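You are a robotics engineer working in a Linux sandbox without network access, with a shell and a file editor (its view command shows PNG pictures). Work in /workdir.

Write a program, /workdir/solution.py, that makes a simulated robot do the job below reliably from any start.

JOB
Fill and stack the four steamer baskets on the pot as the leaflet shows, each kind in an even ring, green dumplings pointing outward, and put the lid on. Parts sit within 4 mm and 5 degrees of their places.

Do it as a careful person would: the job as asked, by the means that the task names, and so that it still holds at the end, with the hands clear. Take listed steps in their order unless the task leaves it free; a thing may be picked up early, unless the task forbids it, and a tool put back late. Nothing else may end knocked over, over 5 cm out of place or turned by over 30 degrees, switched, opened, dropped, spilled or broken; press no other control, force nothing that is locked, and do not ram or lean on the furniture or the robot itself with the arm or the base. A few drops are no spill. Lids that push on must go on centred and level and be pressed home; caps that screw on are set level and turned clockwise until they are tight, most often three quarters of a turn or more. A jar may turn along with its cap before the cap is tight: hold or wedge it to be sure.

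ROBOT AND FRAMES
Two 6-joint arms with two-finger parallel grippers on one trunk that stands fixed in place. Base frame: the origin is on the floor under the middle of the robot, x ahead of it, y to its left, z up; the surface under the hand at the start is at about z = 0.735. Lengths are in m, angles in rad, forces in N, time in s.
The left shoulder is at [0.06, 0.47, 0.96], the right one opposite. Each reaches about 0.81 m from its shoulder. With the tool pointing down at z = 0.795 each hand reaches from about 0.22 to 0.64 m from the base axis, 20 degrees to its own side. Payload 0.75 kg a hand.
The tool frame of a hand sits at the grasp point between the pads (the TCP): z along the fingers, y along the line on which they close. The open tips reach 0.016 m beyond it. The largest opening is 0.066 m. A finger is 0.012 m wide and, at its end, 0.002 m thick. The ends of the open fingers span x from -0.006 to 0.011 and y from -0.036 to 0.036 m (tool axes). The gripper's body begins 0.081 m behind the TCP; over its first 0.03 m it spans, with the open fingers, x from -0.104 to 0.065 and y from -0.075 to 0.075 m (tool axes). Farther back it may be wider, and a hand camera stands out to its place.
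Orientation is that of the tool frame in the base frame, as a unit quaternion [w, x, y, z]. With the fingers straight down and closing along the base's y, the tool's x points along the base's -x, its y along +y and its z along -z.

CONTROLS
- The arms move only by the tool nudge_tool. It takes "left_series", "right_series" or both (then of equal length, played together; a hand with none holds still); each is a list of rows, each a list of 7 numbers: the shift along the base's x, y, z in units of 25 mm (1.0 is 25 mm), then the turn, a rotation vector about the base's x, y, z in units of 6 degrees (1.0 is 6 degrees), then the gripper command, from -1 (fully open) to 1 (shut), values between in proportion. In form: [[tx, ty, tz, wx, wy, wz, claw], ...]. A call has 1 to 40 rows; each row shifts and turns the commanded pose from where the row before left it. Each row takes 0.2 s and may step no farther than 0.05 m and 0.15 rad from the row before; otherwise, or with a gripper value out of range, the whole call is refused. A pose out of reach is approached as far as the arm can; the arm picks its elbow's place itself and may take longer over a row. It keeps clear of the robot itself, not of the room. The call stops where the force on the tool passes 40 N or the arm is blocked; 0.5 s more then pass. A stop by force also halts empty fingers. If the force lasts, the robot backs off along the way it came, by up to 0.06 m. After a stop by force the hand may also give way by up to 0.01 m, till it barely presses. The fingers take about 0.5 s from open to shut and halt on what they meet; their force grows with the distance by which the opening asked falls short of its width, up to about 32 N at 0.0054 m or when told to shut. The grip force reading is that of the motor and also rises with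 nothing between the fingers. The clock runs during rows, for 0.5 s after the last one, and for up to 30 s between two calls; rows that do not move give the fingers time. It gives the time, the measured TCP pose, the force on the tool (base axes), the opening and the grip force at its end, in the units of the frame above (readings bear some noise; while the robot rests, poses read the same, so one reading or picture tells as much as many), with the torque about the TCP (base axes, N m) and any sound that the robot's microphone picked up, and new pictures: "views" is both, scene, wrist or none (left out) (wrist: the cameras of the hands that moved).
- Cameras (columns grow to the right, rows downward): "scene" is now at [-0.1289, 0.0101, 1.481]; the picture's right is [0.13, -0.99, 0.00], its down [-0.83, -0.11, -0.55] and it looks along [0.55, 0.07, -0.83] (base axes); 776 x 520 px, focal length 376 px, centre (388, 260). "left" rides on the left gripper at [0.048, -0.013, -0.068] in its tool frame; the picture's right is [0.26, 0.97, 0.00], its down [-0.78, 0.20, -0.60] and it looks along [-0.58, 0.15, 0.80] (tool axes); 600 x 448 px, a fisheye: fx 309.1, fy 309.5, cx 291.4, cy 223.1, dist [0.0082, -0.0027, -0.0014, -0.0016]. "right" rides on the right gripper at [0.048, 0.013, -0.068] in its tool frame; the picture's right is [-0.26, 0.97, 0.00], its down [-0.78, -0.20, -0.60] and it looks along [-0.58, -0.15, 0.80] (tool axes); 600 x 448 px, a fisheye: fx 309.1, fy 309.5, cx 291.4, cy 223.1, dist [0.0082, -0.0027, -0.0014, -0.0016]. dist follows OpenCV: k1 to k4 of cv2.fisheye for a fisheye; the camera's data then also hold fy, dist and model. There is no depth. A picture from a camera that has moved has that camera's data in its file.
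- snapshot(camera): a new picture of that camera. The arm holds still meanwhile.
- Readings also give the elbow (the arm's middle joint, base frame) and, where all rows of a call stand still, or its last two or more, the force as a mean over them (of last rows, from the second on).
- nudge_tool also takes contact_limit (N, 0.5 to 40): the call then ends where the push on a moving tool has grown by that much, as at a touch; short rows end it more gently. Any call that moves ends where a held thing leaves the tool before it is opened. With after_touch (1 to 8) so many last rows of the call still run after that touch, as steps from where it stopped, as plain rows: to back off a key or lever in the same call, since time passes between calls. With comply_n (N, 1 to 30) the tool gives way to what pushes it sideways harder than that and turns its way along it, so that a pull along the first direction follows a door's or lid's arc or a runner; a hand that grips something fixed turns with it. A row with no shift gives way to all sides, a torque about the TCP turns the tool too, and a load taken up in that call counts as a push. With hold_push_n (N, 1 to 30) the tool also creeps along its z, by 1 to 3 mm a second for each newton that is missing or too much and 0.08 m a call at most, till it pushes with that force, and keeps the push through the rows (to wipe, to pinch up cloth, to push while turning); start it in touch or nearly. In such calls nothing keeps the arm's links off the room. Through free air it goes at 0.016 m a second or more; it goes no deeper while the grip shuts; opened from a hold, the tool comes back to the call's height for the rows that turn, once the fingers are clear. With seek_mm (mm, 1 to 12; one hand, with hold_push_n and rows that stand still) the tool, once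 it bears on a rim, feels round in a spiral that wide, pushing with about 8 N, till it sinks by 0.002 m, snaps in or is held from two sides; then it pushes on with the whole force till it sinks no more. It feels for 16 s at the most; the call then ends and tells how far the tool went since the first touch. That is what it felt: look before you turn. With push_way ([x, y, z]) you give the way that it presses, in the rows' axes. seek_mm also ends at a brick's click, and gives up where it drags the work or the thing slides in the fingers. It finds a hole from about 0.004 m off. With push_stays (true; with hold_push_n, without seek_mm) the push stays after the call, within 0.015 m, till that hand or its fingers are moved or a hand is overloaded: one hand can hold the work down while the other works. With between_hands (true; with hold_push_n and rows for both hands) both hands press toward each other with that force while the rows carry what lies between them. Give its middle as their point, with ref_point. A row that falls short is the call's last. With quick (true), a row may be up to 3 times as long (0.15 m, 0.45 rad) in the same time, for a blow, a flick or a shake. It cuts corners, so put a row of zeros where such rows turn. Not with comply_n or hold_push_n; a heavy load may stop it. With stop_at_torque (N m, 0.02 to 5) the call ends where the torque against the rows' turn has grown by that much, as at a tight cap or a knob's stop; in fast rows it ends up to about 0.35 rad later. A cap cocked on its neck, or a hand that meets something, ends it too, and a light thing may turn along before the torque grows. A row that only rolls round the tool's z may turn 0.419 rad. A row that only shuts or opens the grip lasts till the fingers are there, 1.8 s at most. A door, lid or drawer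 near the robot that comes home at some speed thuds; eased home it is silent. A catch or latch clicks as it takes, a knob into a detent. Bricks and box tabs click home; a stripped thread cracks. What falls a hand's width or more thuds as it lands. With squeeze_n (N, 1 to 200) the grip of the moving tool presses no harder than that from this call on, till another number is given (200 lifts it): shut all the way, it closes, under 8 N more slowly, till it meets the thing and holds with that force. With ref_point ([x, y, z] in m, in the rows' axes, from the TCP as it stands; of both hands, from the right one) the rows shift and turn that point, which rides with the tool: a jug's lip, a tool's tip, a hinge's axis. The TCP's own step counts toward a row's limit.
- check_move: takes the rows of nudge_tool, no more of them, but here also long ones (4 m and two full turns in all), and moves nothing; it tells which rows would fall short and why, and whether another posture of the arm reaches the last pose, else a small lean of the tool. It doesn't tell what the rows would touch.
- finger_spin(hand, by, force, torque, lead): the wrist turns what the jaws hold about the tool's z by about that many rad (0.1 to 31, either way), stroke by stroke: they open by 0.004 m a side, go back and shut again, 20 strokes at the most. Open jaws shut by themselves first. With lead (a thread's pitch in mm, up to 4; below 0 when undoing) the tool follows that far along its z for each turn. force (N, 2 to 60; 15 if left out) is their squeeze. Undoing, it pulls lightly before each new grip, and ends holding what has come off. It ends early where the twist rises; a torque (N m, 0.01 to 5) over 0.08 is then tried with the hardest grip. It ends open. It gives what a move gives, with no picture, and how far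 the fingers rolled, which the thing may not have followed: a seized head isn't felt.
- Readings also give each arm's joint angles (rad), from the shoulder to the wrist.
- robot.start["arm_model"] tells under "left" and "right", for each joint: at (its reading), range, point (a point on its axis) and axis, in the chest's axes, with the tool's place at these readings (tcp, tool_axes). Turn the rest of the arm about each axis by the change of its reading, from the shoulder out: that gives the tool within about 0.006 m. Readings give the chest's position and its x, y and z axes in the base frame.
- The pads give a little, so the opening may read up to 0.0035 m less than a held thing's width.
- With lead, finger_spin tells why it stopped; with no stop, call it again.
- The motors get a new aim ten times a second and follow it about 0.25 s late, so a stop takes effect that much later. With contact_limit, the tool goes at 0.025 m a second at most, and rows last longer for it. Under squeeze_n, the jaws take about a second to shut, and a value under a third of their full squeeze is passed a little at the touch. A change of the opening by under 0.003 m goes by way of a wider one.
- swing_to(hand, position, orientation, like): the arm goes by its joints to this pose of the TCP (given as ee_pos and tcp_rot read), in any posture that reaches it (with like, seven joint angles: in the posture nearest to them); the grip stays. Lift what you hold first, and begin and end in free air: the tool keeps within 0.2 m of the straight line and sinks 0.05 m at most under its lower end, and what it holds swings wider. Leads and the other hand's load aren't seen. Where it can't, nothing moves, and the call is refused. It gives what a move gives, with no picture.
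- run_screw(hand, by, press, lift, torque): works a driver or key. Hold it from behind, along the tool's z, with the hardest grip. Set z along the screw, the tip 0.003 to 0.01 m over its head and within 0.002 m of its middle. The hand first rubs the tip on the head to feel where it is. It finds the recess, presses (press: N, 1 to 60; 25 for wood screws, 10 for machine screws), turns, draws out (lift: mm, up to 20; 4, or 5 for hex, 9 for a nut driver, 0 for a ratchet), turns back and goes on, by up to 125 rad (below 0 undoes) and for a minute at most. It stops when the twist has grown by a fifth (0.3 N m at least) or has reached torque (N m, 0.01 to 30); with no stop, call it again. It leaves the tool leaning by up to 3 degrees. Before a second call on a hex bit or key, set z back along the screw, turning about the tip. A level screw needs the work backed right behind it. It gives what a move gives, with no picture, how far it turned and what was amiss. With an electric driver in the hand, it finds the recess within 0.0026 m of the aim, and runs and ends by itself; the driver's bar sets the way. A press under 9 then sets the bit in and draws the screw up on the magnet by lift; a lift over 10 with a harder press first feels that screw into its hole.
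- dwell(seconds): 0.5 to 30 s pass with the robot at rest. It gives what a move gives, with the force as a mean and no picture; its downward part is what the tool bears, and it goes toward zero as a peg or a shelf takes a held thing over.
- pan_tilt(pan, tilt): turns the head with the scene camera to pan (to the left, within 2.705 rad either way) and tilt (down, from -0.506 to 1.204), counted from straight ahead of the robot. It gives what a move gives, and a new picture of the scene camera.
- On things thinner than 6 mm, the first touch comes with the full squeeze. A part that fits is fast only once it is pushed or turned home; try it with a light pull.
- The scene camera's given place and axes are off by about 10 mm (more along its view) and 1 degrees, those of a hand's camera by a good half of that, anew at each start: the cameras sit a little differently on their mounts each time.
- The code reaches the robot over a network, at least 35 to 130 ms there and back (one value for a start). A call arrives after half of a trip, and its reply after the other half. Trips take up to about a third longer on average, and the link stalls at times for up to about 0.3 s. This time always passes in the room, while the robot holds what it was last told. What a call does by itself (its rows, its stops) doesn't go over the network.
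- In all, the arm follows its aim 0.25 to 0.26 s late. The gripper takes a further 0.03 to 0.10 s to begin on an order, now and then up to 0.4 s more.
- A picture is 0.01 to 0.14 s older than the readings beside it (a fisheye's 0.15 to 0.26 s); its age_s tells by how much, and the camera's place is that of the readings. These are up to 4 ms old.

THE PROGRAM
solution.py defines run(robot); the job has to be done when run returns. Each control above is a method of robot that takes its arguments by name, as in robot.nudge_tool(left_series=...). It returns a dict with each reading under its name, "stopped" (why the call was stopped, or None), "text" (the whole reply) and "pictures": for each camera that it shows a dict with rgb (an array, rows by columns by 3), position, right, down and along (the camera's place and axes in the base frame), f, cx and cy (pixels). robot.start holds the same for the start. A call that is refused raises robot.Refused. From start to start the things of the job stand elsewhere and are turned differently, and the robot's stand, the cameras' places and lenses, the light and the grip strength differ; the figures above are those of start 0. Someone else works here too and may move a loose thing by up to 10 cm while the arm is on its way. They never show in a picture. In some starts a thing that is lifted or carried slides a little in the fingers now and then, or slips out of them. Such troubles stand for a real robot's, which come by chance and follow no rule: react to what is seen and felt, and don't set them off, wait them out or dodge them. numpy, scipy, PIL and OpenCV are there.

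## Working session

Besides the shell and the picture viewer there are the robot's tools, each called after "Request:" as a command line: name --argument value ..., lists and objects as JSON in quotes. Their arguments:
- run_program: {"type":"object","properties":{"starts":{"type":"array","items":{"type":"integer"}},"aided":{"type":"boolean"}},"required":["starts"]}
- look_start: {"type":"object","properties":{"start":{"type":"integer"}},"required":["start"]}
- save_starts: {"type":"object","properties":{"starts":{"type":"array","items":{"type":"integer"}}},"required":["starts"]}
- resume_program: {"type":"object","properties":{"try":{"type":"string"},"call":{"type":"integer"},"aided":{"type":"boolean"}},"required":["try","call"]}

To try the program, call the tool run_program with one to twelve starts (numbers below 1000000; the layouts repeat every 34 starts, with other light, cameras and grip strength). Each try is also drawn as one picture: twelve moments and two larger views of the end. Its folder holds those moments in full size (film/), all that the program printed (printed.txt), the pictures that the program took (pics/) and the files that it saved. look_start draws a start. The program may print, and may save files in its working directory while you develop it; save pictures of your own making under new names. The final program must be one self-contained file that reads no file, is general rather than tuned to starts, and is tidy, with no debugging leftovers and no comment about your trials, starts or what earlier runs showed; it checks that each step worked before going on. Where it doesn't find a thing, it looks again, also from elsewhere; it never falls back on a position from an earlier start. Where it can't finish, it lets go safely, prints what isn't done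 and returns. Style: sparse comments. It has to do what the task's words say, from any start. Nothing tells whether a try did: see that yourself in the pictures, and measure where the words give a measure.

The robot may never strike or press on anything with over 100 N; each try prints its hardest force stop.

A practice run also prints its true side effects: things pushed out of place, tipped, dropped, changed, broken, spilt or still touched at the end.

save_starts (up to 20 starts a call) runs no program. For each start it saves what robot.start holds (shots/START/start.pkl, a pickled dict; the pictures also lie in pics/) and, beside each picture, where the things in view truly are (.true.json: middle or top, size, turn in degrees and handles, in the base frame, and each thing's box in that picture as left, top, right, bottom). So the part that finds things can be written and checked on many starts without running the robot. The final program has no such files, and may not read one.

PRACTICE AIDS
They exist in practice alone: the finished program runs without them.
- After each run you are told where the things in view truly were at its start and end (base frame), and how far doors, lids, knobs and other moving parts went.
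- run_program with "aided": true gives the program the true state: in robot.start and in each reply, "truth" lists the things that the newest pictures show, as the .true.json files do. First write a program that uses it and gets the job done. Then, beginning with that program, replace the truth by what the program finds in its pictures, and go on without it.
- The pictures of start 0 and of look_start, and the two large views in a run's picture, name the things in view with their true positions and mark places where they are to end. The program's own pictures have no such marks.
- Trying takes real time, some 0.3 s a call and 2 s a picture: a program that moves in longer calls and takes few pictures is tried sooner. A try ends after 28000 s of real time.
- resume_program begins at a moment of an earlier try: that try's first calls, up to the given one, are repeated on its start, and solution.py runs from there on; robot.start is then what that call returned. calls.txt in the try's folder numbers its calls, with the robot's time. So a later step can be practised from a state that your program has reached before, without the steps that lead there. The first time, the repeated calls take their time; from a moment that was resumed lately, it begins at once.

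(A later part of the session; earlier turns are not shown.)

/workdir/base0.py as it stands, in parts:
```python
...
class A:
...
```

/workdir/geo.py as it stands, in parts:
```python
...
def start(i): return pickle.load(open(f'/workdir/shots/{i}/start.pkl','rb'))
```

```bash
cd /workdir; d=$(ls -d runs/* | tail -1); echo $d; cut -c1-170 $d/printed.txt
```

```text
runs/005_start0
0  l t 2.6 d [ 17.2 242.6   1.7] got [ 17.6 241.9   5.5] p [0.3004 0.2993 1.0638] rerr [-0.2  0.6  0.1] F [4.0, -2.7, 3.0] w 0.066 0.0  
1  r t 5.1 d [  74.3  -15.5 -199.9] got [  72.   -16.1 -195. ] p [ 0.4177 -0.2506  0.8649] rerr [ 0.1 -0.5  0.2] F [-0.5, 0.3, 2.5] w 0.066 0.0  
2  r t 5.9 d [1. 0. 0.] got [-0.1 -0.4 -1.4] p [ 0.4176 -0.251   0.8635] rerr [-0.1  0.1 -0. ] F [-1.5, -0.6, 0.9] w 0.066 0.0  
3  r t 6.6 d [1. 0. 0.] got [-0.1 -0.6 -2. ] p [ 0.4175 -0.2516  0.8615] rerr [-0.1  0.3  0.1] F [-2.8, -2.6, 1.5] w 0.066 0.0  
4  r t 7.3 d [1. 0. 0.] got [ 0.   0.  -1.1] p [ 0.4175 -0.2516  0.8604] rerr [-0.1  0.1 -0. ] F [-4.0, -3.1, 0.2] w 0.066 0.0  
5  r t 8.1 d [1. 0. 0.] got [ 1.3 -0.1  0.1] p [ 0.4188 -0.2517  0.8605] rerr [ 0.1 -0.1  0. ] F [-5.0, -3.3, 0.4] w 0.066 0.0  
6  r t 8.8 d [1. 0. 0.] got [ 1.8  0.2 -0.9] p [ 0.4206 -0.2515  0.8596] rerr [0. 0. 0.] F [-5.1, -3.2, 0.1] w 0.066 0.1  
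7  r t 9.6 d [1. 0. 0.] got [0.8 0.4 0.3] p [ 0.4214 -0.2511  0.8599] rerr [ 0.  -0.1  0. ] F [-4.2, -2.4, 0.3] w 0.066 0.1  
8  r t 10.3 d [1. 0. 0.] got [0.6 0.4 0.2] p [ 0.422  -0.2507  0.8601] rerr [0.1 0.  0. ] F [-5.7, -2.7, 0.9] w 0.066 0.0  
9  r t 11.1 d [1. 0. 0.] got [ 1.2 -0.8  0.4] p [ 0.4232 -0.2515  0.8605] rerr [0. 0. 0.] F [-5.2, -2.9, -0.5] w 0.066 0.0  
10  r t 11.8 d [-1. -0. -0.] got [0.1 0.1 0. ] p [ 0.4233 -0.2514  0.8605] rerr [0. 0. 0.] F [-3.6, -1.0, 0.1] w 0.066 0.0  
11  r t 12.6 d [-1. -0. -0.] got [0.1 0.  0. ] p [ 0.4234 -0.2514  0.8605] rerr [0. 0. 0.] F [-1.3, -1.2, 0.8] w 0.066 0.1  
12  r t 13.3 d [-1. -0. -0.] got [-0.1  0.   0. ] p [ 0.4233 -0.2514  0.8605] rerr [0. 0. 0.] F [0.2, 0.8, 1.1] w 0.066 0.1  
13  r t 14.0 d [-1. -0. -0.] got [ 0.  -0.1 -0.1] p [ 0.4233 -0.2515  0.8604] rerr [0. 0. 0.] F [0.7, 0.1, 1.6] w 0.066 0.0  
14  r t 14.8 d [-1. -0. -0.] got [-1.  -0.5 -1.1] p [ 0.4223 -0.252   0.8593] rerr [-0.1  0.2 -0.1] F [2.9, 2.9, 0.1] w 0.066 0.0  
15  r t 15.5 d [-1. -0. -0.] got [-1.  -0.5 -0.6] p [ 0.4213 -0.2525  0.8587] rerr [-0.1  0.1  0. ] F [4.1, 1.9, -0.6] w 0.066 0.1  
16  r t 16.3 d [-1. -0. -0.] got [-1.   0.5 -0.8] p [ 0.4203 -0.252   0.8579] rerr [0. 0. 0.] F [3.8, 2.8, 0.0] w 0.066 0.0  
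17  r t 17.0 d [-1. -0. -0.] got [-1.1 -0.9 -1.1] p [ 0.4192 -0.2529  0.8568] rerr [-0.1  0.1  0. ] F [5.3, 1.8, -1.5] w 0.066 0.0  
18  r t 17.8 d [-1. -0. -0.] got [-2.2  0.3 -1.3] p [ 0.417  -0.2526  0.8555] rerr [-0.   0.1 -0. ] F [5.0, 3.3, 0.3] w 0.066 0.0  
19  r t 18.5 d [-1. -0. -0.] got [-0.6  0.3 -0.5] p [ 0.4164 -0.2523  0.855 ] rerr [0. 0. 0.] F [5.3, 2.2, -0.6] w 0.066 0.1  
20  r t 19.2 d [-1. -0. -0.] got [-0.9  0.1 -0.3] p [ 0.4155 -0.2522  0.8547] rerr [-0.1  0.1  0. ] F [5.5, 2.7, -1.4] w 0.066 0.1  
21  r t 20.0 d [-1. -0. -0.] got [-1.   0.2 -0.9] p [ 0.4145 -0.252   0.8538] rerr [-0.   0.1 -0. ] F [6.3, 3.7, -1.1] w 0.066 0.0  
22  r t 20.7 d [20.  0.  0.] got [16.5 -0.2  5.6] p [ 0.431  -0.2522  0.8594] rerr [ 0.3 -0.8  0. ] F [-5.0, -3.6, -0.5] w 0.066 0.1  
23  r t 22.3 d [0. 0. 0.] got [0.8 0.5 0.1] p [ 0.4318 -0.2517  0.8595] rerr [0. 0. 0.] F [-5.4, -3.1, -0.1] w 0.066 0.1  
24  r t 23.0 d [-20.  -0.  -0.] got [-17.9  -0.1  -5.8] p [ 0.4139 -0.2518  0.8537] rerr [-0.5  0.8  0.1] F [7.2, 3.4, -1.4] w 0.066 0.0  
25  r t 24.5 d [0. 0. 0.] got [-0.9 -0.6  0.4] p [ 0.413  -0.2524  0.8541] rerr [-0.   0.1 -0. ] F [6.2, 4.0, -1.6] w 0.066 0.1  
26  r t 25.3 d [0. 1. 0.] got [-0.3  0.5  0.1] p [ 0.4127 -0.2519  0.8542] rerr [-0.  -0.  -0.1] F [2.4, 1.3, -1.5] w 0.066 0.0  
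27  r t 26.0 d [0. 1. 0.] got [-0.3  0.6 -0.1] p [ 0.4124 -0.2513  0.8541] rerr [ 0.  -0.1  0. ] F [2.9, 2.0, -1.9] w 0.066 0.0  
28  r t 26.8 d [0. 1. 0.] got [-0.3  1.   0.2] p [ 0.4121 -0.2503  0.8543] rerr [0. 0. 0.] F [-0.4, -0.1, -2.8] w 0.066 0.0  
29  r t 27.5 d [0. 1. 0.] got [0.1 0.2 0.1] p [ 0.4122 -0.2501  0.8544] rerr [ 0.1  0.  -0. ] F [0.2, -0.4, -1.2] w 0.066 0.0  
30  r t 28.3 d [0. 1. 0.] got [-0.5  0.8  0.1] p [ 0.4117 -0.2493  0.8545] rerr [0. 0. 0.] F [-0.5, -1.2, -0.2] w 0.066 0.0  
31  r t 29.0 d [0. 1. 0.] got [0.3 0.7 0.3] p [ 0.412  -0.2486  0.8548] rerr [ 0.  -0.1  0. ] F [-2.1, -1.8, -1.7] w 0.066 0.1  
32  r t 29.8 d [0. 1. 0.] got [0.3 1.  0.8] p [ 0.4123 -0.2476  0.8556] rerr [ 0.1 -0.2  0. ] F [-2.9, -2.2, -1.7] w 0.066 0.2  
33  r t 30.5 d [0. 1. 0.] got [-0.1  1.3  0.4] p [ 0.4122 -0.2463  0.856 ] rerr [0. 0. 0.] F [-2.5, -2.6, -0.1] w 0.066 0.0  
34  r t 31.2 d [-0. -1. -0.] got [0.1 0.1 0.1] p [ 0.4123 -0.2462  0.8561] rerr [0. 0. 0.] F [-1.5, -1.0, -1.2] w 0.066 0.1  
35  r t 32.0 d [-0. -1. -0.] got [0.1 0.1 0.2] p [ 0.4124 -0.2461  0.8563] rerr [-0.   0.1 -0. ] F [-1.3, -0.9, -1.5] w 0.066 0.1  
36  r t 32.7 d [-0. -1. -0.] got [0.  0.  0.1] p [ 0.4124 -0.2461  0.8564] rerr [0.  0.  0.1] F [-0.7, 0.2, -1.5] w 0.066 0.1  
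37  r t 33.5 d [-0. -1. -0.] got [ 0.3 -0.4  0. ] p [ 0.4127 -0.2465  0.8564] rerr [0. 0. 0.] F [2.4, 2.2, -0.7] w 0.066 0.1  
38  r t 34.2 d [-0. -1. -0.] got [ 0.2 -0.4  0. ] p [ 0.4129 -0.2469  0.8564] rerr [0. 0. 0.] F [3.2, 1.9, -1.2] w 0.066 0.0  
39  r t 34.9 d [-0. -1. -0.] got [ 0.8 -1.4  0. ] p [ 0.4137 -0.2483  0.8564] rerr [0. 0. 0.] F [3.0, 2.7, -1.2] w 0.066 0.1  
40  r t 35.7 d [-0. -1. -0.] got [-0.1 -1.1 -0.5] p [ 0.4136 -0.2494  0.8559] rerr [0. 0. 0.] F [5.3, 2.7, -1.4] w 0.066 0.1  
41  r t 36.4 d [-0. -1. -0.] got [-1.  -0.6 -0.5] p [ 0.4126 -0.25    0.8554] rerr [-0.1  0.1  0. ] F [5.1, 4.2, -0.8] w 0.066 0.0  
42  r t 37.2 d [-0. -1. -0.] got [ 0.4 -1.4 -0.3] p [ 0.413  -0.2514  0.8551] rerr [0. 0. 0.] F [5.6, 2.5, -0.8] w 0.066 0.1  
43  r t 37.9 d [-0. -1. -0.] got [ 0.  -0.2  0. ] p [ 0.413  -0.2516  0.8551] rerr [0. 0. 0.] F [6.1, 3.7, -0.5] w 0.066 0.0  
44  r t 38.6 d [-0. -1. -0.] got [-1.  -1.9 -1.4] p [ 0.412  -0.2535  0.8537] rerr [-0.1  0.2 -0. ] F [6.1, 4.4, -1.2] w 0.066 0.0  
45  r t 39.5 d [-0. -1. -0.] got [ 0.6 -0.5 -0.1] p [ 0.4126 -0.254   0.8536] rerr [0. 0. 0.] F [6.7, 3.5, -1.6] w 0.066 0.0  
46  r t 40.2 d [ 0. 20.  0.] got [-1.  17.8  6.1] p [ 0.4116 -0.2362  0.8597] rerr [ 0.5 -0.9  0.1] F [-5.1, -3.3, 0.9] w 0.066 0.0  
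47  r t 41.8 d [0. 0. 0.] got [0.4 0.3 0.2] p [ 0.412  -0.2359  0.8599] rerr [ 0.1  0.  -0.1] F [-5.0, -3.5, -0.6] w 0.066 0.1  
48  r t 42.5 d [ -0. -20.  -0.] got [  1.2 -18.4  -6.3] p [ 0.4132 -0.2543  0.8536] rerr [-0.6  0.9 -0.2] F [6.1, 3.2, -1.7] w 0.066 0.0  
49  r t 44.1 d [0. 0. 0.] got [-0.3 -0.2  0. ] p [ 0.4129 -0.2545  0.8536] rerr [0.  0.  0.1] F [5.9, 3.1, -2.2] w 0.066 0.0  
50  r t 44.8 d [0. 0. 1.] got [0.  0.  0.3] p [ 0.4129 -0.2545  0.8539] rerr [ 0.1 -0.1 -0. ] F [5.9, 3.7, -2.0] w 0.066 0.1  
51  r t 45.5 d [0. 0. 1.] got [ 0.2 -0.2  1.1] p [ 0.4131 -0.2547  0.855 ] rerr [ 0.  -0.1  0. ] F [4.4, 2.4, -3.7] w 0.066 0.0  
52  r t 46.3 d [0. 0. 1.] got [-0.4 -0.2  0.4] p [ 0.4127 -0.2549  0.8554] rerr [-0.   0.1 -0. ] F [3.2, 2.2, -4.0] w 0.066 0.0  
53  r t 47.0 d [0. 0. 1.] got [0.3 0.1 0.5] p [ 0.413  -0.2548  0.8559] rerr [ 0.  -0.1  0. ] F [4.1, 2.6, -1.9] w 0.066 0.2  
54  r t 47.8 d [0. 0. 1.] got [-0.7 -0.3  1.1] p [ 0.4123 -0.2551  0.857 ] rerr [-0.   0.1 -0. ] F [3.5, 2.4, -3.6] w 0.066 0.0  
55  r t 48.5 d [0. 0. 1.] got [-0.6 -0.4  0.7] p [ 0.4117 -0.2555  0.8577] rerr [-0.1  0.2 -0. ] F [1.4, 0.2, -3.8] w 0.066 0.0  
56  r t 49.3 d [0. 0. 1.] got [0.4 0.1 0.8] p [ 0.4121 -0.2554  0.8585] rerr [ 0.  -0.1  0. ] F [3.2, 1.8, -3.3] w 0.066 0.1  
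57  r t 50.1 d [0. 0. 1.] got [-0.4 -0.2  0.5] p [ 0.4117 -0.2556  0.859 ] rerr [0. 0. 0.] F [2.3, 2.0, -3.4] w 0.066 0.1  
58  r t 50.8 d [-0. -0. -1.] got [0.  0.  0.2] p [ 0.4117 -0.2556  0.8592] rerr [0. 0. 0.] F [3.3, 1.3, -2.7] w 0.066 0.2  
59  r t 51.6 d [-0. -0. -1.] got [0.1 0.1 0.2] p [ 0.4118 -0.2555  0.8594] rerr [0. 0. 0.] F [4.0, 2.3, -1.4] w 0.066 0.0  
60  r t 52.3 d [-0. -0. -1.] got [0.4 0.2 0. ] p [ 0.4122 -0.2553  0.8594] rerr [ 0.1 -0.1 -0. ] F [3.6, 2.3, -1.7] w 0.066 0.0  
61  r t 53.0 d [-0. -0. -1.] got [0.2 0.2 0.4] p [ 0.4124 -0.2551  0.8598] rerr [ 0.  -0.1  0.1] F [1.6, 1.3, -1.1] w 0.066 0.2  
62  r t 53.8 d [-0. -0. -1.] got [0.4 0.3 0. ] p [ 0.4128 -0.2548  0.8598] rerr [ 0.  -0.1  0. ] F [2.3, 0.8, -1.4] w 0.066 0.1  
63  r t 54.5 d [-0. -0. -1.] got [ 0.4  0.2 -0.3] p [ 0.4132 -0.2546  0.8595] rerr [ 0.1 -0.1 -0. ] F [3.3, 1.5, -0.2] w 0.066 0.1  
64  r t 55.3 d [-0. -0. -1.] got [ 0.3  0.1 -0.2] p [ 0.4135 -0.2545  0.8593] rerr [ 0.1 -0.1  0. ] F [3.7, 2.8, -0.4] w 0.066 0.1  
65  r t 56.0 d [-0. -0. -1.] got [-0.1  0.   0. ] p [ 0.4134 -0.2545  0.8593] rerr [0. 0. 0.] F [2.0, 1.8, 0.5] w 0.066 0.0  
66  r t 56.8 d [-0. -0. -1.] got [0.9 0.6 0.1] p [ 0.4143 -0.2539  0.8594] rerr [ 0.1 -0.3  0. ] F [3.0, 1.5, 0.7] w 0.066 0.1  
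67  r t 57.5 d [-0. -0. -1.] got [-0.3 -0.2 -0.7] p [ 0.414  -0.2541  0.8587] rerr [0.1 0.  0. ] F [2.5, 1.9, 1.3] w 0.066 0.2  
68  r t 58.2 d [-0. -0. -1.] got [-0.1  0.  -0.1] p [ 0.4139 -0.2541  0.8586] rerr [0. 0. 0.] F [2.1, 1.2, 2.1] w 0.066 0.2  
69  r t 59.0 d [-0. -0. -1.] got [ 0.1  0.  -0.1] p [ 0.414  -0.2541  0.8585] rerr [ 0.  -0.  -0.1] F [0.6, -0.6, 0.6] w 0.066 0.0  
70  r t 59.7 d [ 0.  0. 20.] got [-4.2 -2.9  6.7] p [ 0.4098 -0.257   0.8652] rerr [-0.8  1.3 -0. ] F [0.5, 1.2, -4.4] w 0.066 0.1  
71  r t 61.3 d [0. 0. 0.] got [0.2 0.3 0.8] p [ 0.41   -0.2567  0.866 ] rerr [ 0.1  0.  -0. ] F [0.8, -0.9, -3.9] w 0.066 0.1  
72  r t 62.0 d [ -0.  -0. -20.] got [ 4.6  2.8 -5.7] p [ 0.4146 -0.2539  0.8603] rerr [ 0.9 -1.6  0. ] F [1.6, 1.7, 1.8] w 0.066 0.2  
73  r t 63.6 d [0. 0. 0.] got [-0.1 -0.1 -0.7] p [ 0.4145 -0.254   0.8596] rerr [0. 0. 0.] F [0.4, 0.5, 2.4] w 0.066 0.1  
74  r t 64.3 d [0. 0. 0.] got [-0.1  0.  -0.2] p [ 0.4144 -0.254   0.8594] rerr [ 0.  -0.  -0.5] F [1.1, 1.2, 2.1] w 0.066 0.1  
75  r t 65.0 d [0. 0. 0.] got [0.1 0.5 0.1] p [ 0.4145 -0.2535  0.8595] rerr [ 0.1 -0.   0.1] F [0.6, 0.9, 2.6] w 0.066 0.1  
76  r t 65.9 d [0. 0. 0.] got [ 0.1 -0.4 -0.6] p [ 0.4146 -0.2539  0.8589] rerr [-0.  -0.   0.4] F [0.9, 0.9, 1.4] w 0.066 0.0  
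77  r t 66.6 d [0. 0. 0.] got [-0.1  0.  -0.1] p [ 0.4145 -0.2539  0.8588] rerr [-0.   0.1 -0.5] F [1.4, 2.2, 1.6] w 0.066 0.1  
78  r t 67.4 d [0. 0. 0.] got [ 0.1 -0.1 -0.2] p [ 0.4146 -0.254   0.8586] rerr [0.1 0.  0.2] F [-0.3, -0.4, 1.3] w 0.066 0.0  
79  r t 68.1 d [0. 0. 0.] got [ 0.1 -0.1 -0.1] p [ 0.4147 -0.2541  0.8585] rerr [ 0.  -0.   0.5] F [1.4, 2.1, 1.5] w 0.066 0.1  
80  r t 68.8 d [0. 0. 0.] got [ 0.2 -0.6 -0.3] p [ 0.4149 -0.2547  0.8582] rerr [-0.1 -0.1 -0.2] F [-1.1, -1.3, 1.4] w 0.066 0.1  
81  r t 69.6 d [0. 0. 0.] got [-0.3  0.2 -0.1] p [ 0.4146 -0.2545  0.8581] rerr [0.  0.1 0. ] F [1.1, 0.5, 1.8] w 0.066 0.1  
82  r t 70.3 d [0. 0. 0.] got [-0.2  0.2 -0.1] p [ 0.4144 -0.2543  0.858 ] rerr [ 0.1  0.  -0.1] F [0.2, 0.4, 1.4] w 0.066 0.1  
83  r t 71.1 d [0. 0. 0.] got [ 0.2 -0.4  0. ] p [ 0.4146 -0.2547  0.858 ] rerr [-0.1 -0.1  0. ] F [-1.9, -1.1, 1.3] w 0.066 0.1  
84  r t 71.8 d [0. 0. 0.] got [-0.2  0.6  0. ] p [ 0.4144 -0.2541  0.858 ] rerr [0.  0.1 0.3] F [-0.1, 0.0, 0.5] w 0.066 0.1  
85  r t 72.6 d [0. 0. 0.] got [ 0.2 -0.5 -0.1] p [ 0.4146 -0.2546  0.8579] rerr [-0.1  0.  -0.5] F [-2.1, -1.0, -0.4] w 0.066 0.0  
86  r t 73.3 d [0. 0. 0.] got [-0.2  0.3  0. ] p [ 0.4144 -0.2543  0.8579] rerr [ 0.1 -0.   0.5] F [0.5, 0.7, 1.1] w 0.066 0.0  
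real 102.06246519088745
87 grip r t 74.7 d [0. 0. 0.] got [-0.2 -0.1 -0.2] p [ 0.4142 -0.2544  0.8577] rerr [0. 0. 0.] F [-0.4, -0.2, 1.7] w 0.066 0.1  
88 grip r t 76.2 d [0. 0. 0.] got [-0.1 -0.6 -0.1] p [ 0.4141 -0.255   0.8576] rerr [-0.1  0.  -0.7] F [-1.5, -1.2, -0.1] w 0.0499 0.1  
89 grip r t 77.8 d [0. 0. 0.] got [-0.3  0.3 -0.2] p [ 0.4138 -0.2547  0.8574] rerr [ 0.   0.1 -0.1] F [-1.9, -0.5, 0.8] w 0.033 0.1  
90 grip r t 79.3 d [0. 0. 0.] got [-0.2  0.2 -0.2] p [ 0.4136 -0.2545  0.8572] rerr [0.1 0.1 0.7] F [-0.2, 0.1, 1.2] w 0.0169 0.0  
91 grip r t 80.9 d [0. 0. 0.] got [-0.4 -0.8  0. ] p [ 0.4132 -0.2553  0.8572] rerr [-0.2  0.1 -0.6] F [-3.6, -3.0, 0.4] w 0.006 0.0  
92 grip r t 82.4 d [0. 0. 0.] got [ 0.8  0.6 -0.3] p [ 0.414  -0.2547  0.8569] rerr [ 0.1 -0.3 -0. ] F [1.0, 1.6, 0.6] w 0.0 24.8  
93  r t 84.0 d [0. 0. 0.] got [-0.5 -0.5 -0.1] p [ 0.4135 -0.2552  0.8568] rerr [-0.1  0.2  0.1] F [-2.4, -1.3, 0.1] w 0.066 0.0  
real 123.60177087783813
94 view r t 85.3 d [  6.5   5.2 -36.8] got [  4.7   3.  -37.6] p [ 0.4182 -0.2522  0.8192] rerr [-0.1  0.3 -0.2] F [-4.0, -3.1, 1.1] w 0.066 0.0  
95 view r t 87.3 d [81.8 52.2 -9.2] got [ 83.   52.1 -10.5] p [ 0.5012 -0.2001  0.8087] rerr [0.1 0.4 0.2] F [-6.0, -4.6, 1.1] w 0.066 0.1  
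96 view r t 90.2 d [-1.2  0.1  1.3] got [-0.7  0.4 -0.6] p [ 0.5005 -0.1997  0.8081] rerr [-1.  -0.2  0.4] F [-3.0, -2.4, -0.4] w 0.066 0.0  
97 view r t 95.0 d [-0.5 -0.3  1.9] got [-1.3  1.4  3.7] p [ 0.4992 -0.1983  0.8118] rerr [-0.   2.1 -0.2] F [-7.4, -4.0, 1.1] w 0.066 0.1  
98 view r t 97.9 d [ 0.8 -1.7  8.2] got [ 1.9 -1.3  7.9] p [ 0.5011 -0.1996  0.8197] rerr [-1.4 -0.2  0.6] F [-3.8, -1.8, -0.1] w 0.066 0.1  
99 view r t 100.1 d [-1.1 -0.4  0.3] got [-2.6 -2.2 -9.9] p [ 0.4985 -0.2018  0.8098] rerr [-0.2  1.1 -0.3] F [6.8, 3.9, -2.7] w 0.066 0.0  
100 view r t 102.2 d [-158.5  -13.2    0.2] got [-154.8  -14.3    6.6] p [ 0.3437 -0.2161  0.8164] rerr [ 0.3 -1.   0.3] F [3.8, 3.8, -4.0] w 0.066 0.0  
101 view r t 105.8 d [-3.7  1.1 -6.4] got [-5.6  1.8 -0.3] p [ 0.3381 -0.2143  0.8161] rerr [ 0.3  1.6 -0.5] F [-3.0, -1.9, 0.9] w 0.066 0.0  
102 view r t 107.3 d [ 1.9 -0.7 83.9] got [ 1.2 -1.4 74. ] p [ 0.3393 -0.2157  0.8901] rerr [-0.8  1.2  0.3] F [0.9, 1.1, -4.5] w 0.066 0.0  
103 view r t 111.7 d [0.7 0.7 9.9] got [ 0.5  0.2 14.4] p [ 0.3398 -0.2155  0.9045] rerr [-3.3  0.7  0.1] F [-1.0, -1.8, -2.3] w 0.066 0.0  
104 view r t 114.4 d [210.2 -74.5 -94.5] got [208.3 -72.4 -92.2] p [ 0.5481 -0.2879  0.8123] rerr [ 0.9  0.3 -0.1] F [-7.7, -2.1, 1.6] w 0.066 0.1  
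105 view r t 116.0 d [ 1.9 -2.1 -2.3] got [  1.5  -3.8 -13.4] p [ 0.5496 -0.2917  0.7989] rerr [ 0.1  1.2 -0.3] F [7.1, 2.2, -2.8] w 0.066 0.1  
106  r t 118.2 d [-149.6   -8.3  151.1] got [-141.6   -5.4  159.1] p [ 0.408  -0.2971  0.958 ] rerr [-0.8 -1.3  0.3] F [6.3, 3.1, -0.4] w 0.066 0.0  
107 view l t 120.5 d [  77.6   87.7 -163.8] got [  75.6   89.4 -158.8] p [0.376  0.3887 0.905 ] rerr [-0.7 -0.7 -0. ] F [0.0, -0.3, 2.8] w 0.066 0.0  
108 view l t 121.8 d [  2.   -1.7 -55. ] got [  1.5  -1.6 -55.8] p [0.3775 0.3871 0.8492] rerr [-0.2 -0.2 -0. ] F [1.6, 0.1, 3.2] w 0.066 0.0  
109 view l t 124.2 d [   0.5 -180.1    0.8] got [  -1.9 -177.3   -3.4] p [0.3756 0.2098 0.8458] rerr [0.5 0.4 0.1] F [-3.8, 3.4, 0.7] w 0.066 0.0  
110 view l t 126.0 d [ 2.4 -2.8  4.2] got [ 3.5 -4.  -1.3] p [0.3791 0.2058 0.8445] rerr [ 0.4  1.  -0.4] F [4.5, -3.3, -2.4] w 0.066 0.1  
111 view l t 130.3 d [-1.1  1.2  5.5] got [-1.9  3.   9.4] p [0.3772 0.2088 0.8539] rerr [ 2.5 -0.1 -0.5] F [-4.0, 3.2, 0.1] w 0.066 0.0  
112 view l t 134.4 d [  -7.2 -183.8   -3.9] got [  -5.3 -183.    -5.9] p [0.3719 0.0258 0.848 ] rerr [0.9 1.4 0.8] F [-2.6, 4.3, -0.1] w 0.066 0.0  
113 view l t 136.2 d [-1.9 -0.8  2. ] got [-2.  -1.2 -8.3] p [0.3699 0.0246 0.8397] rerr [ 0.9  0.6 -0.6] F [4.7, -7.2, -2.4] w 0.066 0.0  
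114 view l t 138.2 d [100.1  55.4  60.3] got [101.4  54.8  70.3] p [0.4713 0.0794 0.91  ] rerr [-0.6 -0.6  0.4] F [-8.3, 7.8, -1.4] w 0.066 0.0  
115 view l t 139.7 d [ 28.7 -19.4 -30. ] got [ 25.2 -20.1 -45. ] p [0.4965 0.0593 0.865 ] rerr [ 0.8  1.1 -0.2] F [8.5, -8.6, -1.5] w 0.066 0.0  
116 view l t 141.9 d [ 43.5 150.7  -5. ] got [ 44.  151.5   6.8] p [0.5405 0.2108 0.8718] rerr [-0.8 -1.1  0.3] F [-4.4, 2.4, -1.4] w 0.066 0.0  
real 222.40530443191528
```

```bash
cd /workdir; cat > sheet.py <<'EOF'
import sys,pickle,cv2,numpy as np
def sheet(ims,cols=3,scale=1,out='/workdir/tmp/a.png'):
    ims=[cv2.resize(i,None,fx=scale,fy=scale,interpolation=cv2.INTER_AREA if scale<1 else cv2.INTER_CUBIC) if scale!=1 else i for i in ims]
    h=max(i.shape[0] for i in ims); w=max(i.shape[1] for i in ims)
    ims=[np.pad(i,((0,h-i.shape[0]),(0,w-i.shape[1]),(0,0))) for i in ims]
    while len(ims)%cols: ims.append(np.zeros_like(ims[0]))
    cv2.imwrite(out,np.vstack([np.hstack(ims[i:i+cols]) for i in range(0,len(ims),cols)]))
def lab(im,s):
    im=np.ascontiguousarray(im).copy(); cv2.putText(im,str(s),(5,22),0,0.7,(0,255,255),2); return im
if __name__=='__main__':
    import glob
    d=glob.glob(f'/workdir/runs/{sys.argv[1]}*')[0]
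    L=pickle.load(open(d+'/log.pkl','rb')); ims=[]
    for a in sys.argv[3:]:
        for c,p in L[int(a)]['pictures'].items(): ims.append(lab(p['rgb'][:,:,::-1],a+c[0]))
    sheet(ims,3,float(sys.argv[2]))
EOF
python3 sheet.py 005 0.9 87 92 95 97 100 105; cp tmp/a.png tmp/b.png; python3 sheet.py 005 0.9 107 108 110 112 113 115
```

```text
(no output)
```

View /workdir/tmp/b.png

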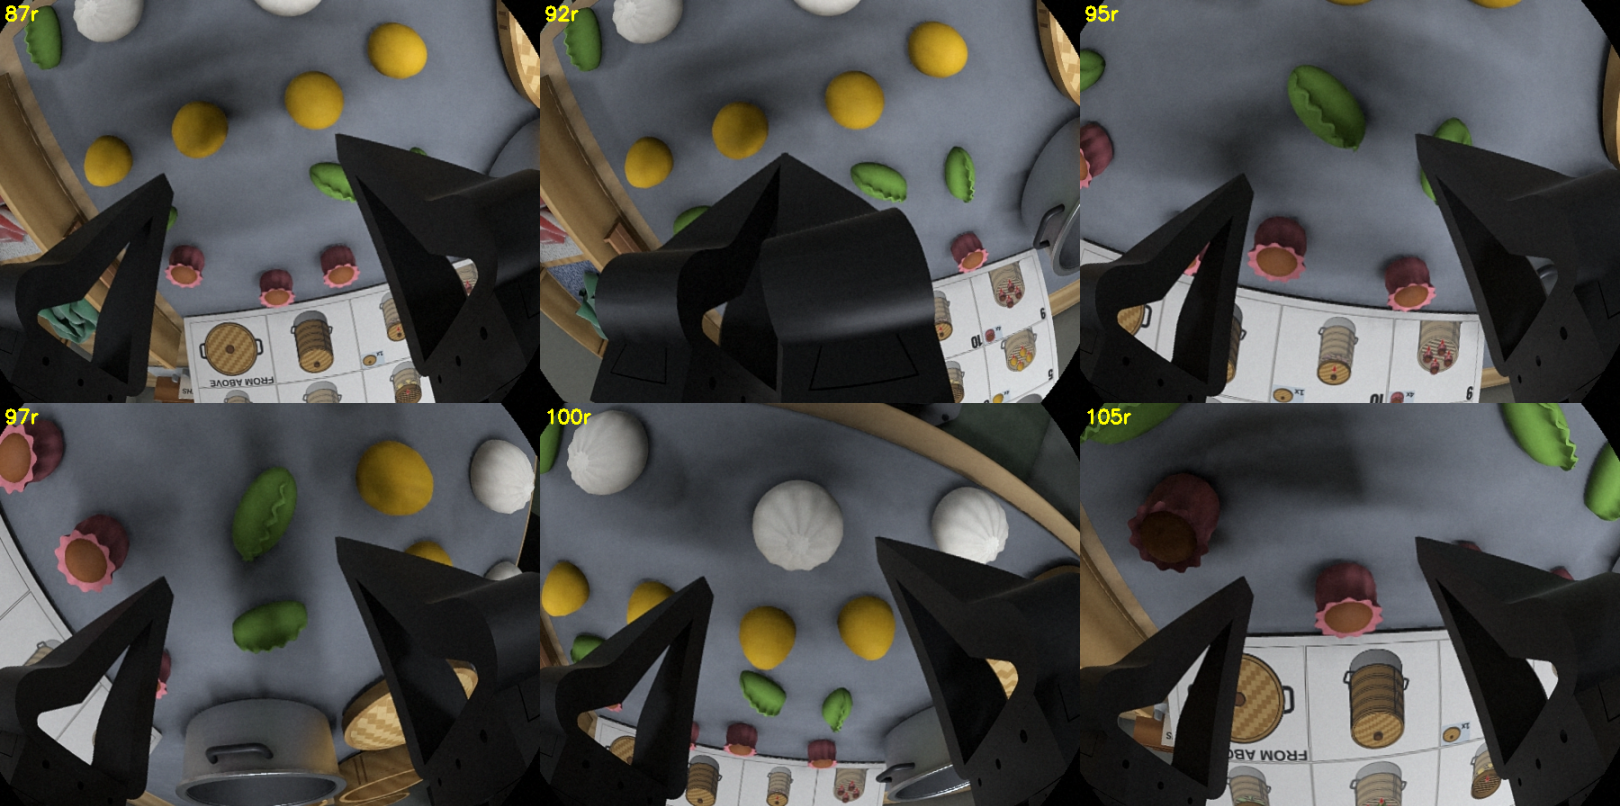

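View /workdir/tmp/a.png

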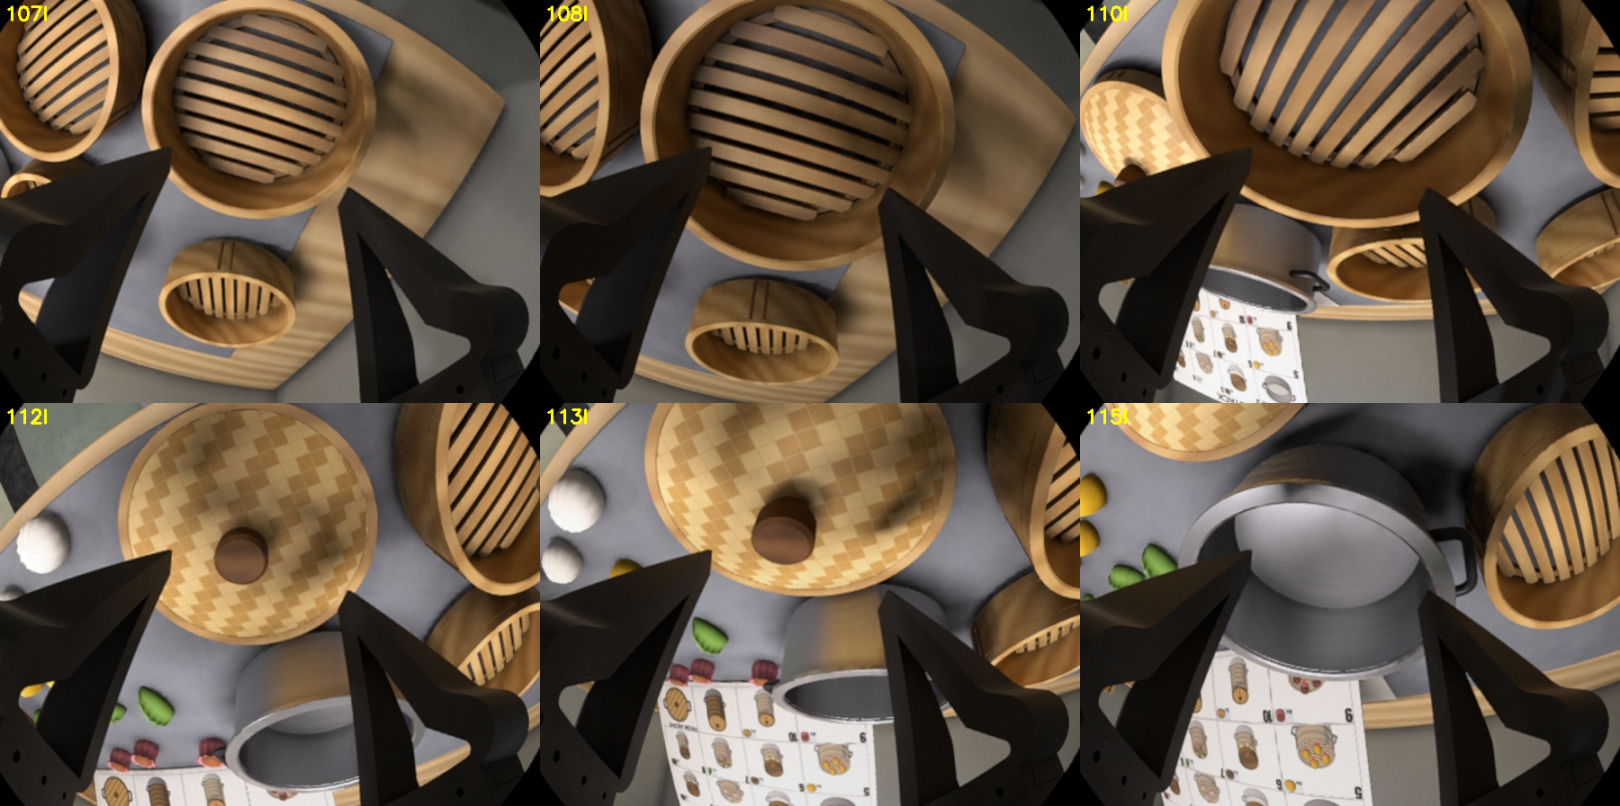

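```bash
cd /workdir; cat > kin.py <<'EOF'
import numpy as np
from scipy.spatial.transform import Rotation as Rot
np.set_printoptions(precision=4, suppress=True, linewidth=200)
def qmat(q): return Rot.from_quat([q[1],q[2],q[3],q[0]]).as_matrix()
def rv(v): return Rot.from_rotvec(v).as_matrix()
def logm(R): return Rot.from_matrix(R).as_rotvec()
J6=[0,1,3,4,5,6]
class Chain:
    def __init__(s,st,side):
        m=st['arm_model'][side]; c=np.array(st['chest position'])
        s.at=np.array(m['at'])[J6]; s.ax=np.array(m['axis'])[J6]; s.ax/=np.linalg.norm(s.ax,axis=1)[:,None]
        s.pt=np.array(m['point'])[J6]+c; s.tcp=np.array(m['tcp'])+c
        s.R0=Rot.from_matrix(np.array(m['tool_axes']).T).as_matrix()
    def fk(s,q):
        R=np.eye(3); t=np.zeros(3); A=[];P=[]
        for a,p,d in zip(s.ax,s.pt,q-s.at):
            A.append(R@a); P.append(R@p+t)
            Q=rv(a*d); t=t+R@(p-Q@p); R=R@Q
        p=R@s.tcp+t; A=np.array(A)
        return p,R@s.R0,np.vstack([np.cross(A,p-np.array(P)).T,A.T])
    def ik(s,p,R,q):
        q=np.array(q,float)
        for _ in range(50):
            a,B,J=s.fk(q); e=np.r_[p-a,logm(R@B.T)]
            if np.abs(e).max()<1e-6: break
            d=np.linalg.solve(J.T@J+1e-6*np.eye(6),J.T@e); q+=d*min(1,0.3/np.abs(d).max())
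        return q
EOF
cat > an1.py <<'EOF'
from kin import *; from geo import *
L=pickle.load(open('runs/005_start0/log.pkl','rb')); st=start(0)
for side in ('right','left'):
    C=Chain(st,side); p=np.array(st[side+'_ee_pos']); R=np.diag([-1.,1,-1]); qp=C.at
    for i,o in enumerate(L):
        if o['side']!=side: continue
        p=p+o['d']; R=rv(o['wv'])@R
        q=np.array(o[side+'_joint angles'])[J6]; a,B,J=C.fk(q)
        mp=np.array(o[side+'_ee_pos']); mR=qmat(o[side+'_tcp_rot'])
        qc=C.ik(p,R,q); tau=J.T@np.r_[o[side+'_force'],o[side+'_wrist_torque']]
        if i<26 or i>69 and i<74 or i>93: print(i,'fkerr',((a-mp)*1000).round(1),np.degrees(logm(B@mR.T)).round(1),'dq',((q-qp)*1000).round(0),'cmd-q',((qc-q)*1000).round(0),'tau',tau.round(2))
        qp=q
EOF
python3 an1.py
```

```text
1 fkerr [-0.1  0.2 -0.5] [-0.   0.1  0.1] dq [-137.  316.  236.   -2. -572. -141.] cmd-q [ -4.  10.   1.   4. -17.   2.] tau [ 0.26 -0.86 -0.38  0.06  0.22 -0.04]
2 fkerr [-0.1  0.5  0.1] [0.  0.1 0.1] dq [0. 2. 0. 0. 0. 0.] cmd-q [ -5.  11.  -3.   4. -16.   1.] tau [ 0.07 -0.13  0.43  0.11  0.41  0.04]
3 fkerr [ 0.3  0.4 -0. ] [ 0.  -0.1 -0. ] dq [-2.  5.  0.  0. -2. -1.] cmd-q [ -4.   8.  -7.   4. -12.   0.] tau [-0.34 -0.22  0.99 -0.16  0.79  0.02]
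4 fkerr [-0.   0.1 -0.6] [ 0.  -0.   0.1] dq [ 0.  4.  0.  0.  0. -2.] cmd-q [ -6.   6. -11.   4. -11.   1.] tau [-0.23  0.39  1.72 -0.11  0.98  0.  ]
5 fkerr [ 0.5  0.4 -0.2] [ 0.  -0.1 -0. ] dq [-2.  2. -5.  0.  0.  0.] cmd-q [ -5.   7. -10.   4.  -9.  -0.] tau [-0.08  0.33  1.93 -0.04  1.09 -0.01]
6 fkerr [-0.1 -0.1 -0.2] [-0.  0. -0.] dq [-2.  5. -5.  0.  2. -2.] cmd-q [ -4.   4.  -9.   5. -10.   1.] tau [-0.01  0.43  1.99 -0.07  1.07 -0.03]
7 fkerr [0.2 0.2 0.1] [ 0.  -0.   0.1] dq [ 0.  1. -4.  0.  0. -2.] cmd-q [-5.  5. -9.  5. -8.  2.] tau [0.04 0.23 1.52 0.02 0.84 0.01]
8 fkerr [ 0.2 -0.3 -0.2] [-0.1  0.   0. ] dq [-1.  2. -3.  0.  2.  0.] cmd-q [ -6.   6. -10.   5.  -8.   0.] tau [0.26 0.1  1.85 0.1  1.1  0.01]
9 fkerr [0.3 0.3 0.5] [-0.  -0.1 -0. ] dq [-2.  0. -4.  0.  2. -1.] cmd-q [ -5.   8. -10.   5.  -9.   0.] tau [0.07 0.61 2.05 0.06 1.   0.01]
10 fkerr [ 0.1  0.1 -0.4] [-0.1  0.  -0. ] dq [0. 2. 0. 0. 0. 0.] cmd-q [ -4.   4.  -6.   5. -10.   1.] tau [ 0.44  0.18  1.12  0.16  0.58 -0.02]
11 fkerr [-0.   0.1 -0.4] [-0.1  0.  -0. ] dq [0. 0. 0. 0. 0. 0.] cmd-q [ -2.   1.  -2.   5. -12.   3.] tau [-0.18 -0.2   0.38 -0.03  0.31  0.03]
12 fkerr [ 0.1  0.1 -0.4] [-0.1  0.  -0. ] dq [0. 0. 0. 0. 0. 0.] cmd-q [ -1.  -1.   2.   5. -14.   4.] tau [ 0.27 -0.42 -0.39  0.07 -0.01 -0.02]
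13 fkerr [ 0.1  0.2 -0.3] [-0.1  0.  -0. ] dq [0. 0. 0. 0. 0. 0.] cmd-q [  0.  -3.   6.   4. -15.   5.] tau [-0.12 -0.68 -0.58 -0.02 -0.06 -0.  ]
14 fkerr [-0.1 -0.1 -0.2] [-0.1  0.   0. ] dq [0. 0. 4. 0. 0. 1.] cmd-q [  1.  -6.   6.   4. -17.   5.] tau [ 0.44 -0.3  -1.3   0.15 -0.65 -0.02]
15 fkerr [ 0.3  0.1 -0.4] [-0.  -0.1  0. ] dq [ 0.  0.  3.  0. -2.  0.] cmd-q [  3.  -8.   7.   4. -16.   6.] tau [-0.22 -0.01 -1.26 -0.08 -0.71  0.01]
16 fkerr [-0.  -0.2 -0.6] [-0.1  0.   0. ] dq [ 2.  0.  4.  0. -2.  2.] cmd-q [  2. -10.   7.   4. -16.   6.] tau [ 0.22 -0.3  -1.51  0.06 -0.76 -0.04]
17 fkerr [0.  0.1 0.1] [ 0. -0.  0.] dq [ 0. -2.  5.  0. -2.  0.] cmd-q [  3. -11.   6.   4. -15.   7.] tau [-0.47  0.25 -1.4  -0.23 -0.91 -0.03]
18 fkerr [ 0.2 -0.   0.1] [-0.1  0.1 -0. ] dq [ 3.  0.  5.  0. -1.  4.] cmd-q [  1. -13.   5.   4. -16.   4.] tau [ 0.09 -0.58 -2.06  0.04 -1.03 -0.  ]
19 fkerr [0.1 0.2 0.1] [-0.1  0.1  0. ] dq [ 2.  0.  2.  0. -2.  1.] cmd-q [  1. -16.   6.   4. -15.   4.] tau [-0.35 -0.2  -1.75 -0.16 -0.99 -0.02]
20 fkerr [ 0.4 -0.2 -0.1] [-0.1  0.   0. ] dq [0. 0. 2. 0. 0. 0.] cmd-q [  2. -18.   8.   4. -17.   6.] tau [-0.23  0.09 -1.71 -0.11 -1.08 -0.01]
21 fkerr [ 0.4 -0.1  0.1] [-0.1 -0.   0. ] dq [ 2.  0.  3.  0. -2.  2.] cmd-q [  1. -20.   9.   4. -16.   5.] tau [-0.06 -0.12 -2.18 -0.05 -1.27 -0.  ]
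22 fkerr [0.6 0.3 0.3] [ 0. -0. -0.] dq [-20.  21. -58.   0.  21. -19.] cmd-q [ -3.   7. -12.   5.  -6.  -0.] tau [-0.23  0.7   2.16 -0.11  1.09 -0.02]
23 fkerr [-0.1 -0.2 -0.4] [0.  0.  0.1] dq [ 0.  2. -1.  0.  0. -2.] cmd-q [ -3.   5. -11.   5.  -6.   2.] tau [ 0.04  0.51  2.06 -0.01  1.08 -0.01]
24 fkerr [ 0.3 -0.2  0.5] [ 0. -0. -0.] dq [ 21. -25.  61.   0. -21.  21.] cmd-q [  0. -18.   7.   4. -16.   5.] tau [-0.33 -0.08 -2.34 -0.2  -1.41 -0.04]
25 fkerr [ 0.4 -0.1 -0.2] [-0. -0. -0.] dq [ 0. -1.  3.  0.  0.  0.] cmd-q [  0. -17.   4.   4. -16.   5.] tau [ 0.04  0.04 -2.12  0.04 -1.32  0.02]
70 fkerr [ 0.1 -0.1 -0.3] [-0.  -0.   0.1] dq [  0. -12.  -6.   0.  45.   0.] cmd-q [ -3. -20. -11.   4.  -5.   2.] tau [ 0.33  1.59  0.62  0.11 -0.34 -0.02]
71 fkerr [-0.3 -0.5 -0.3] [-0.1 -0.   0.1] dq [ 0. -2.  0.  0.  2.  0.] cmd-q [ -3. -18. -11.   4.  -7.   2.] tau [-0.46  1.42  0.75 -0.23 -0.22 -0.02]
72 fkerr [ 0.3 -0.1 -0.4] [-0.1 -0.   0.1] dq [  0.   9.   8.   0. -49.   0.] cmd-q [ -3.   7.   4.   5. -15.   2.] tau [ 0.24 -0.88 -1.18  0.12 -0.36  0.02]
73 fkerr [-0.  -0.3 -0.2] [-0.1  0.   0.1] dq [ 0.  0.  2.  0. -1.  0.] cmd-q [ -3.   7.   2.   5. -14.   2.] tau [ 0.08 -0.9  -0.68  0.04  0.03  0.01]
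94 fkerr [ 0.5 -0.   0.5] [ 0.1 -0.1  0. ] dq [ -1.  90.  -1.   3. -82. -26.] cmd-q [  3.   6.  -9.  -1. -12.   0.] tau [-0.25  0.4   1.83 -0.12  1.16  0.01]
95 fkerr [ 0.5 -0.3  0.3] [ 0.1 -0.  -0.2] dq [   1.  299. -513.    4.  213. -504.] cmd-q [  3.   1.  -5.   1. -14.  -1.] tau [-0.41  0.44  2.06 -0.2   1.38 -0.  ]
96 fkerr [0.1 0.2 0.2] [ 0. -0.  0.] dq [  11.    1.    1.  -24.    0. 1113.] cmd-q [ 2. -3. -5. -0. -8. 10.] tau [-0.26  0.68  1.26 -0.07  0.65  0.01]
97 fkerr [ 0.4 -0.7  0.3] [-0.  -0.  -0.2] dq [  -11.     9.   -31.    36.    47. -2211.] cmd-q [  3.  -3.   2.  -5. -20.   5.] tau [0.2  0.63 2.39 0.1  1.64 0.05]
98 fkerr [ 0.3 -0.3 -0.9] [ 0.  0. -0.] dq [   7.  243. -463.  -28.  499. 1101.] cmd-q [-1. -7.  1.  3. -9.  7.] tau [ 0.28  0.62  1.05  0.07  0.76 -0.04]
99 fkerr [ 0.6 -0.1  0.3] [-0.  -0.1 -0. ] dq [    0.  -417.   831.   -10. -1005.    27.] cmd-q [  2. -24.   6.  -2. -15.   4.] tau [-0.1   0.39 -1.89 -0.09 -1.18 -0.03]
100 fkerr [ 0.2 -0.3 -0.4] [-0.1 -0.   0.1] dq [ 182. -234.  365.    5.  136.  165.] cmd-q [  7. -16.   0.   3.  -3.  12.] tau [ 0.17  0.64 -1.4  -0.04 -1.17 -0.06]
101 fkerr [-0.1 -0.  -0.4] [-0.1  0.   0.1] dq [   -2.     9.   -14.    42.    37. -1516.] cmd-q [  5.   0.  -0.  -5. -19.   7.] tau [0.23 0.08 1.13 0.07 0.62 0.01]
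102 fkerr [ 0.2 -0.2 -0.1] [ 0.  -0.1  0. ] dq [   4. -144.  -80.  -25.  228.    8.] cmd-q [  8. -24.  -1. -10. -14.  16.] tau [ 0.04  1.43  0.48  0.08 -0.48  0.04]
103 fkerr [ 0.4  0.1 -0.1] [ 0.  -0.   0.1] dq [  19.   -5.  -46.  -40.   77. 2039.] cmd-q [  3.  -6. -10.   2.  -5.   8.] tau [-0.22  0.83  1.1  -0.15  0.22 -0.02]
104 fkerr [ 0.3 -0.2 -0.2] [-0.1  0.  -0. ] dq [-405.  543. -584.   54.   -7. -724.] cmd-q [  2.   2. -14.   0.  -4.   5.] tau [0.37 0.18 1.99 0.08 1.43 0.01]
105 fkerr [ 0.1 -0.1 -0.8] [-0.1  0.1 -0. ] dq [   2. -127.  328.  -33. -480.   26.] cmd-q [  7. -25.  -2. -14.  -7.  15.] tau [-0.24  0.44 -1.73  0.05 -1.09  0.07]
106 fkerr [0.3 0.2 0.4] [0.  0.  0.1] dq [ 120. -489.  162.   -7.  593.  401.] cmd-q [  5. -21.  11.   2.  -4.   9.] tau [ 0.03 -0.01 -2.08 -0.07 -1.55 -0.04]
0 fkerr [ 0.  -0.2  0.4] [ 0.  -0.2 -0.1] dq [-457. -620.  787.   -1. -167. -455.] cmd-q [ -3. -14.  28.   2. -31.  -0.] tau [-0.06 -0.18 -1.66  0.02 -0.75  0.02]
107 fkerr [-0.2  0.4 -0.1] [ 0.   0.1 -0.1] dq [-374.  222.  311.   12. -564. -377.] cmd-q [  3.  19.  10.  -0. -34.   6.] tau [ 0.1  -0.77 -0.6  -0.01  0.13 -0.01]
108 fkerr [ 0.3 -0.3  0. ] [ 0. -0.  0.] dq [   9.  126.   60.   -7. -178.   14.] cmd-q [  3.  25.  -1.  -4. -23.   7.] tau [-0.18 -1.05 -1.16 -0.01 -0.14  0.02]
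109 fkerr [ 0.5  0.5 -0.2] [ 0.   0.1 -0. ] dq [ 434.  230. -346.   -5.  135. -262.] cmd-q [  3.  15. -11.  -3. -18.   5.] tau [-0.07  0.13  1.56 -0.04  0.86 -0.02]
110 fkerr [ 0.6 -0.2  0.2] [-0.  -0.2 -0.1] dq [  -3. -152.  314.   30. -559.  -36.] cmd-q [  5.  -2.   6. -23. -32.  31.] tau [-0.1   0.49 -1.36 -0.07 -0.72 -0.05]
111 fkerr [0.6 0.1 0. ] [ 0. -0.  0.] dq [  19.  149. -342.  -68.  602. 1963.] cmd-q [ -2.  15. -17.  11.  -6.   4.] tau [ 0.06  0.36  1.7  -0.02  0.88 -0.02]
112 fkerr [ 0.2  0.1 -0.1] [ 0.1 -0.1 -0.1] dq [  250.   434.  -754.    50.   321. -1653.] cmd-q [  4.  10. -18.  -3.  -8.   3.] tau [-0.25  0.59  1.39 -0.02  0.98  0.06]
113 fkerr [ 0.1  0.  -0.2] [0.1 0.  0.1] dq [  50. -230.  510. -192. -663.  150.] cmd-q [  5. -16.  -0. -20. -17.  26.] tau [ 0.09  0.43 -1.97  0.   -1.27  0.05]
114 fkerr [ 0.1  0.1 -0.2] [-0.1  0.1  0.1] dq [-246.  270. -794.  184.  866. -349.] cmd-q [  6.  -2.   3.  -4. -21.   7.] tau [0.02 1.26 2.64 0.02 2.17 0.01]
115 fkerr [ 0.9 -0.1  0.8] [-0.1 -0.1  0.1] dq [   0.  -64.  294.  -18. -494.   -3.] cmd-q [  2. -23.   3.  -7. -20.   8.] tau [ 0.23 -0.08 -2.52  0.06 -2.08  0.03]
116 fkerr [-0.   0.2 -0.5] [0.1 0.1 0. ] dq [-265.  -28.    7.   18.  279.  -65.] cmd-q [  5.   2. -16.  -5.  -9.   6.] tau [-0.04  1.03  1.57  0.05  0.83  0.03]
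```

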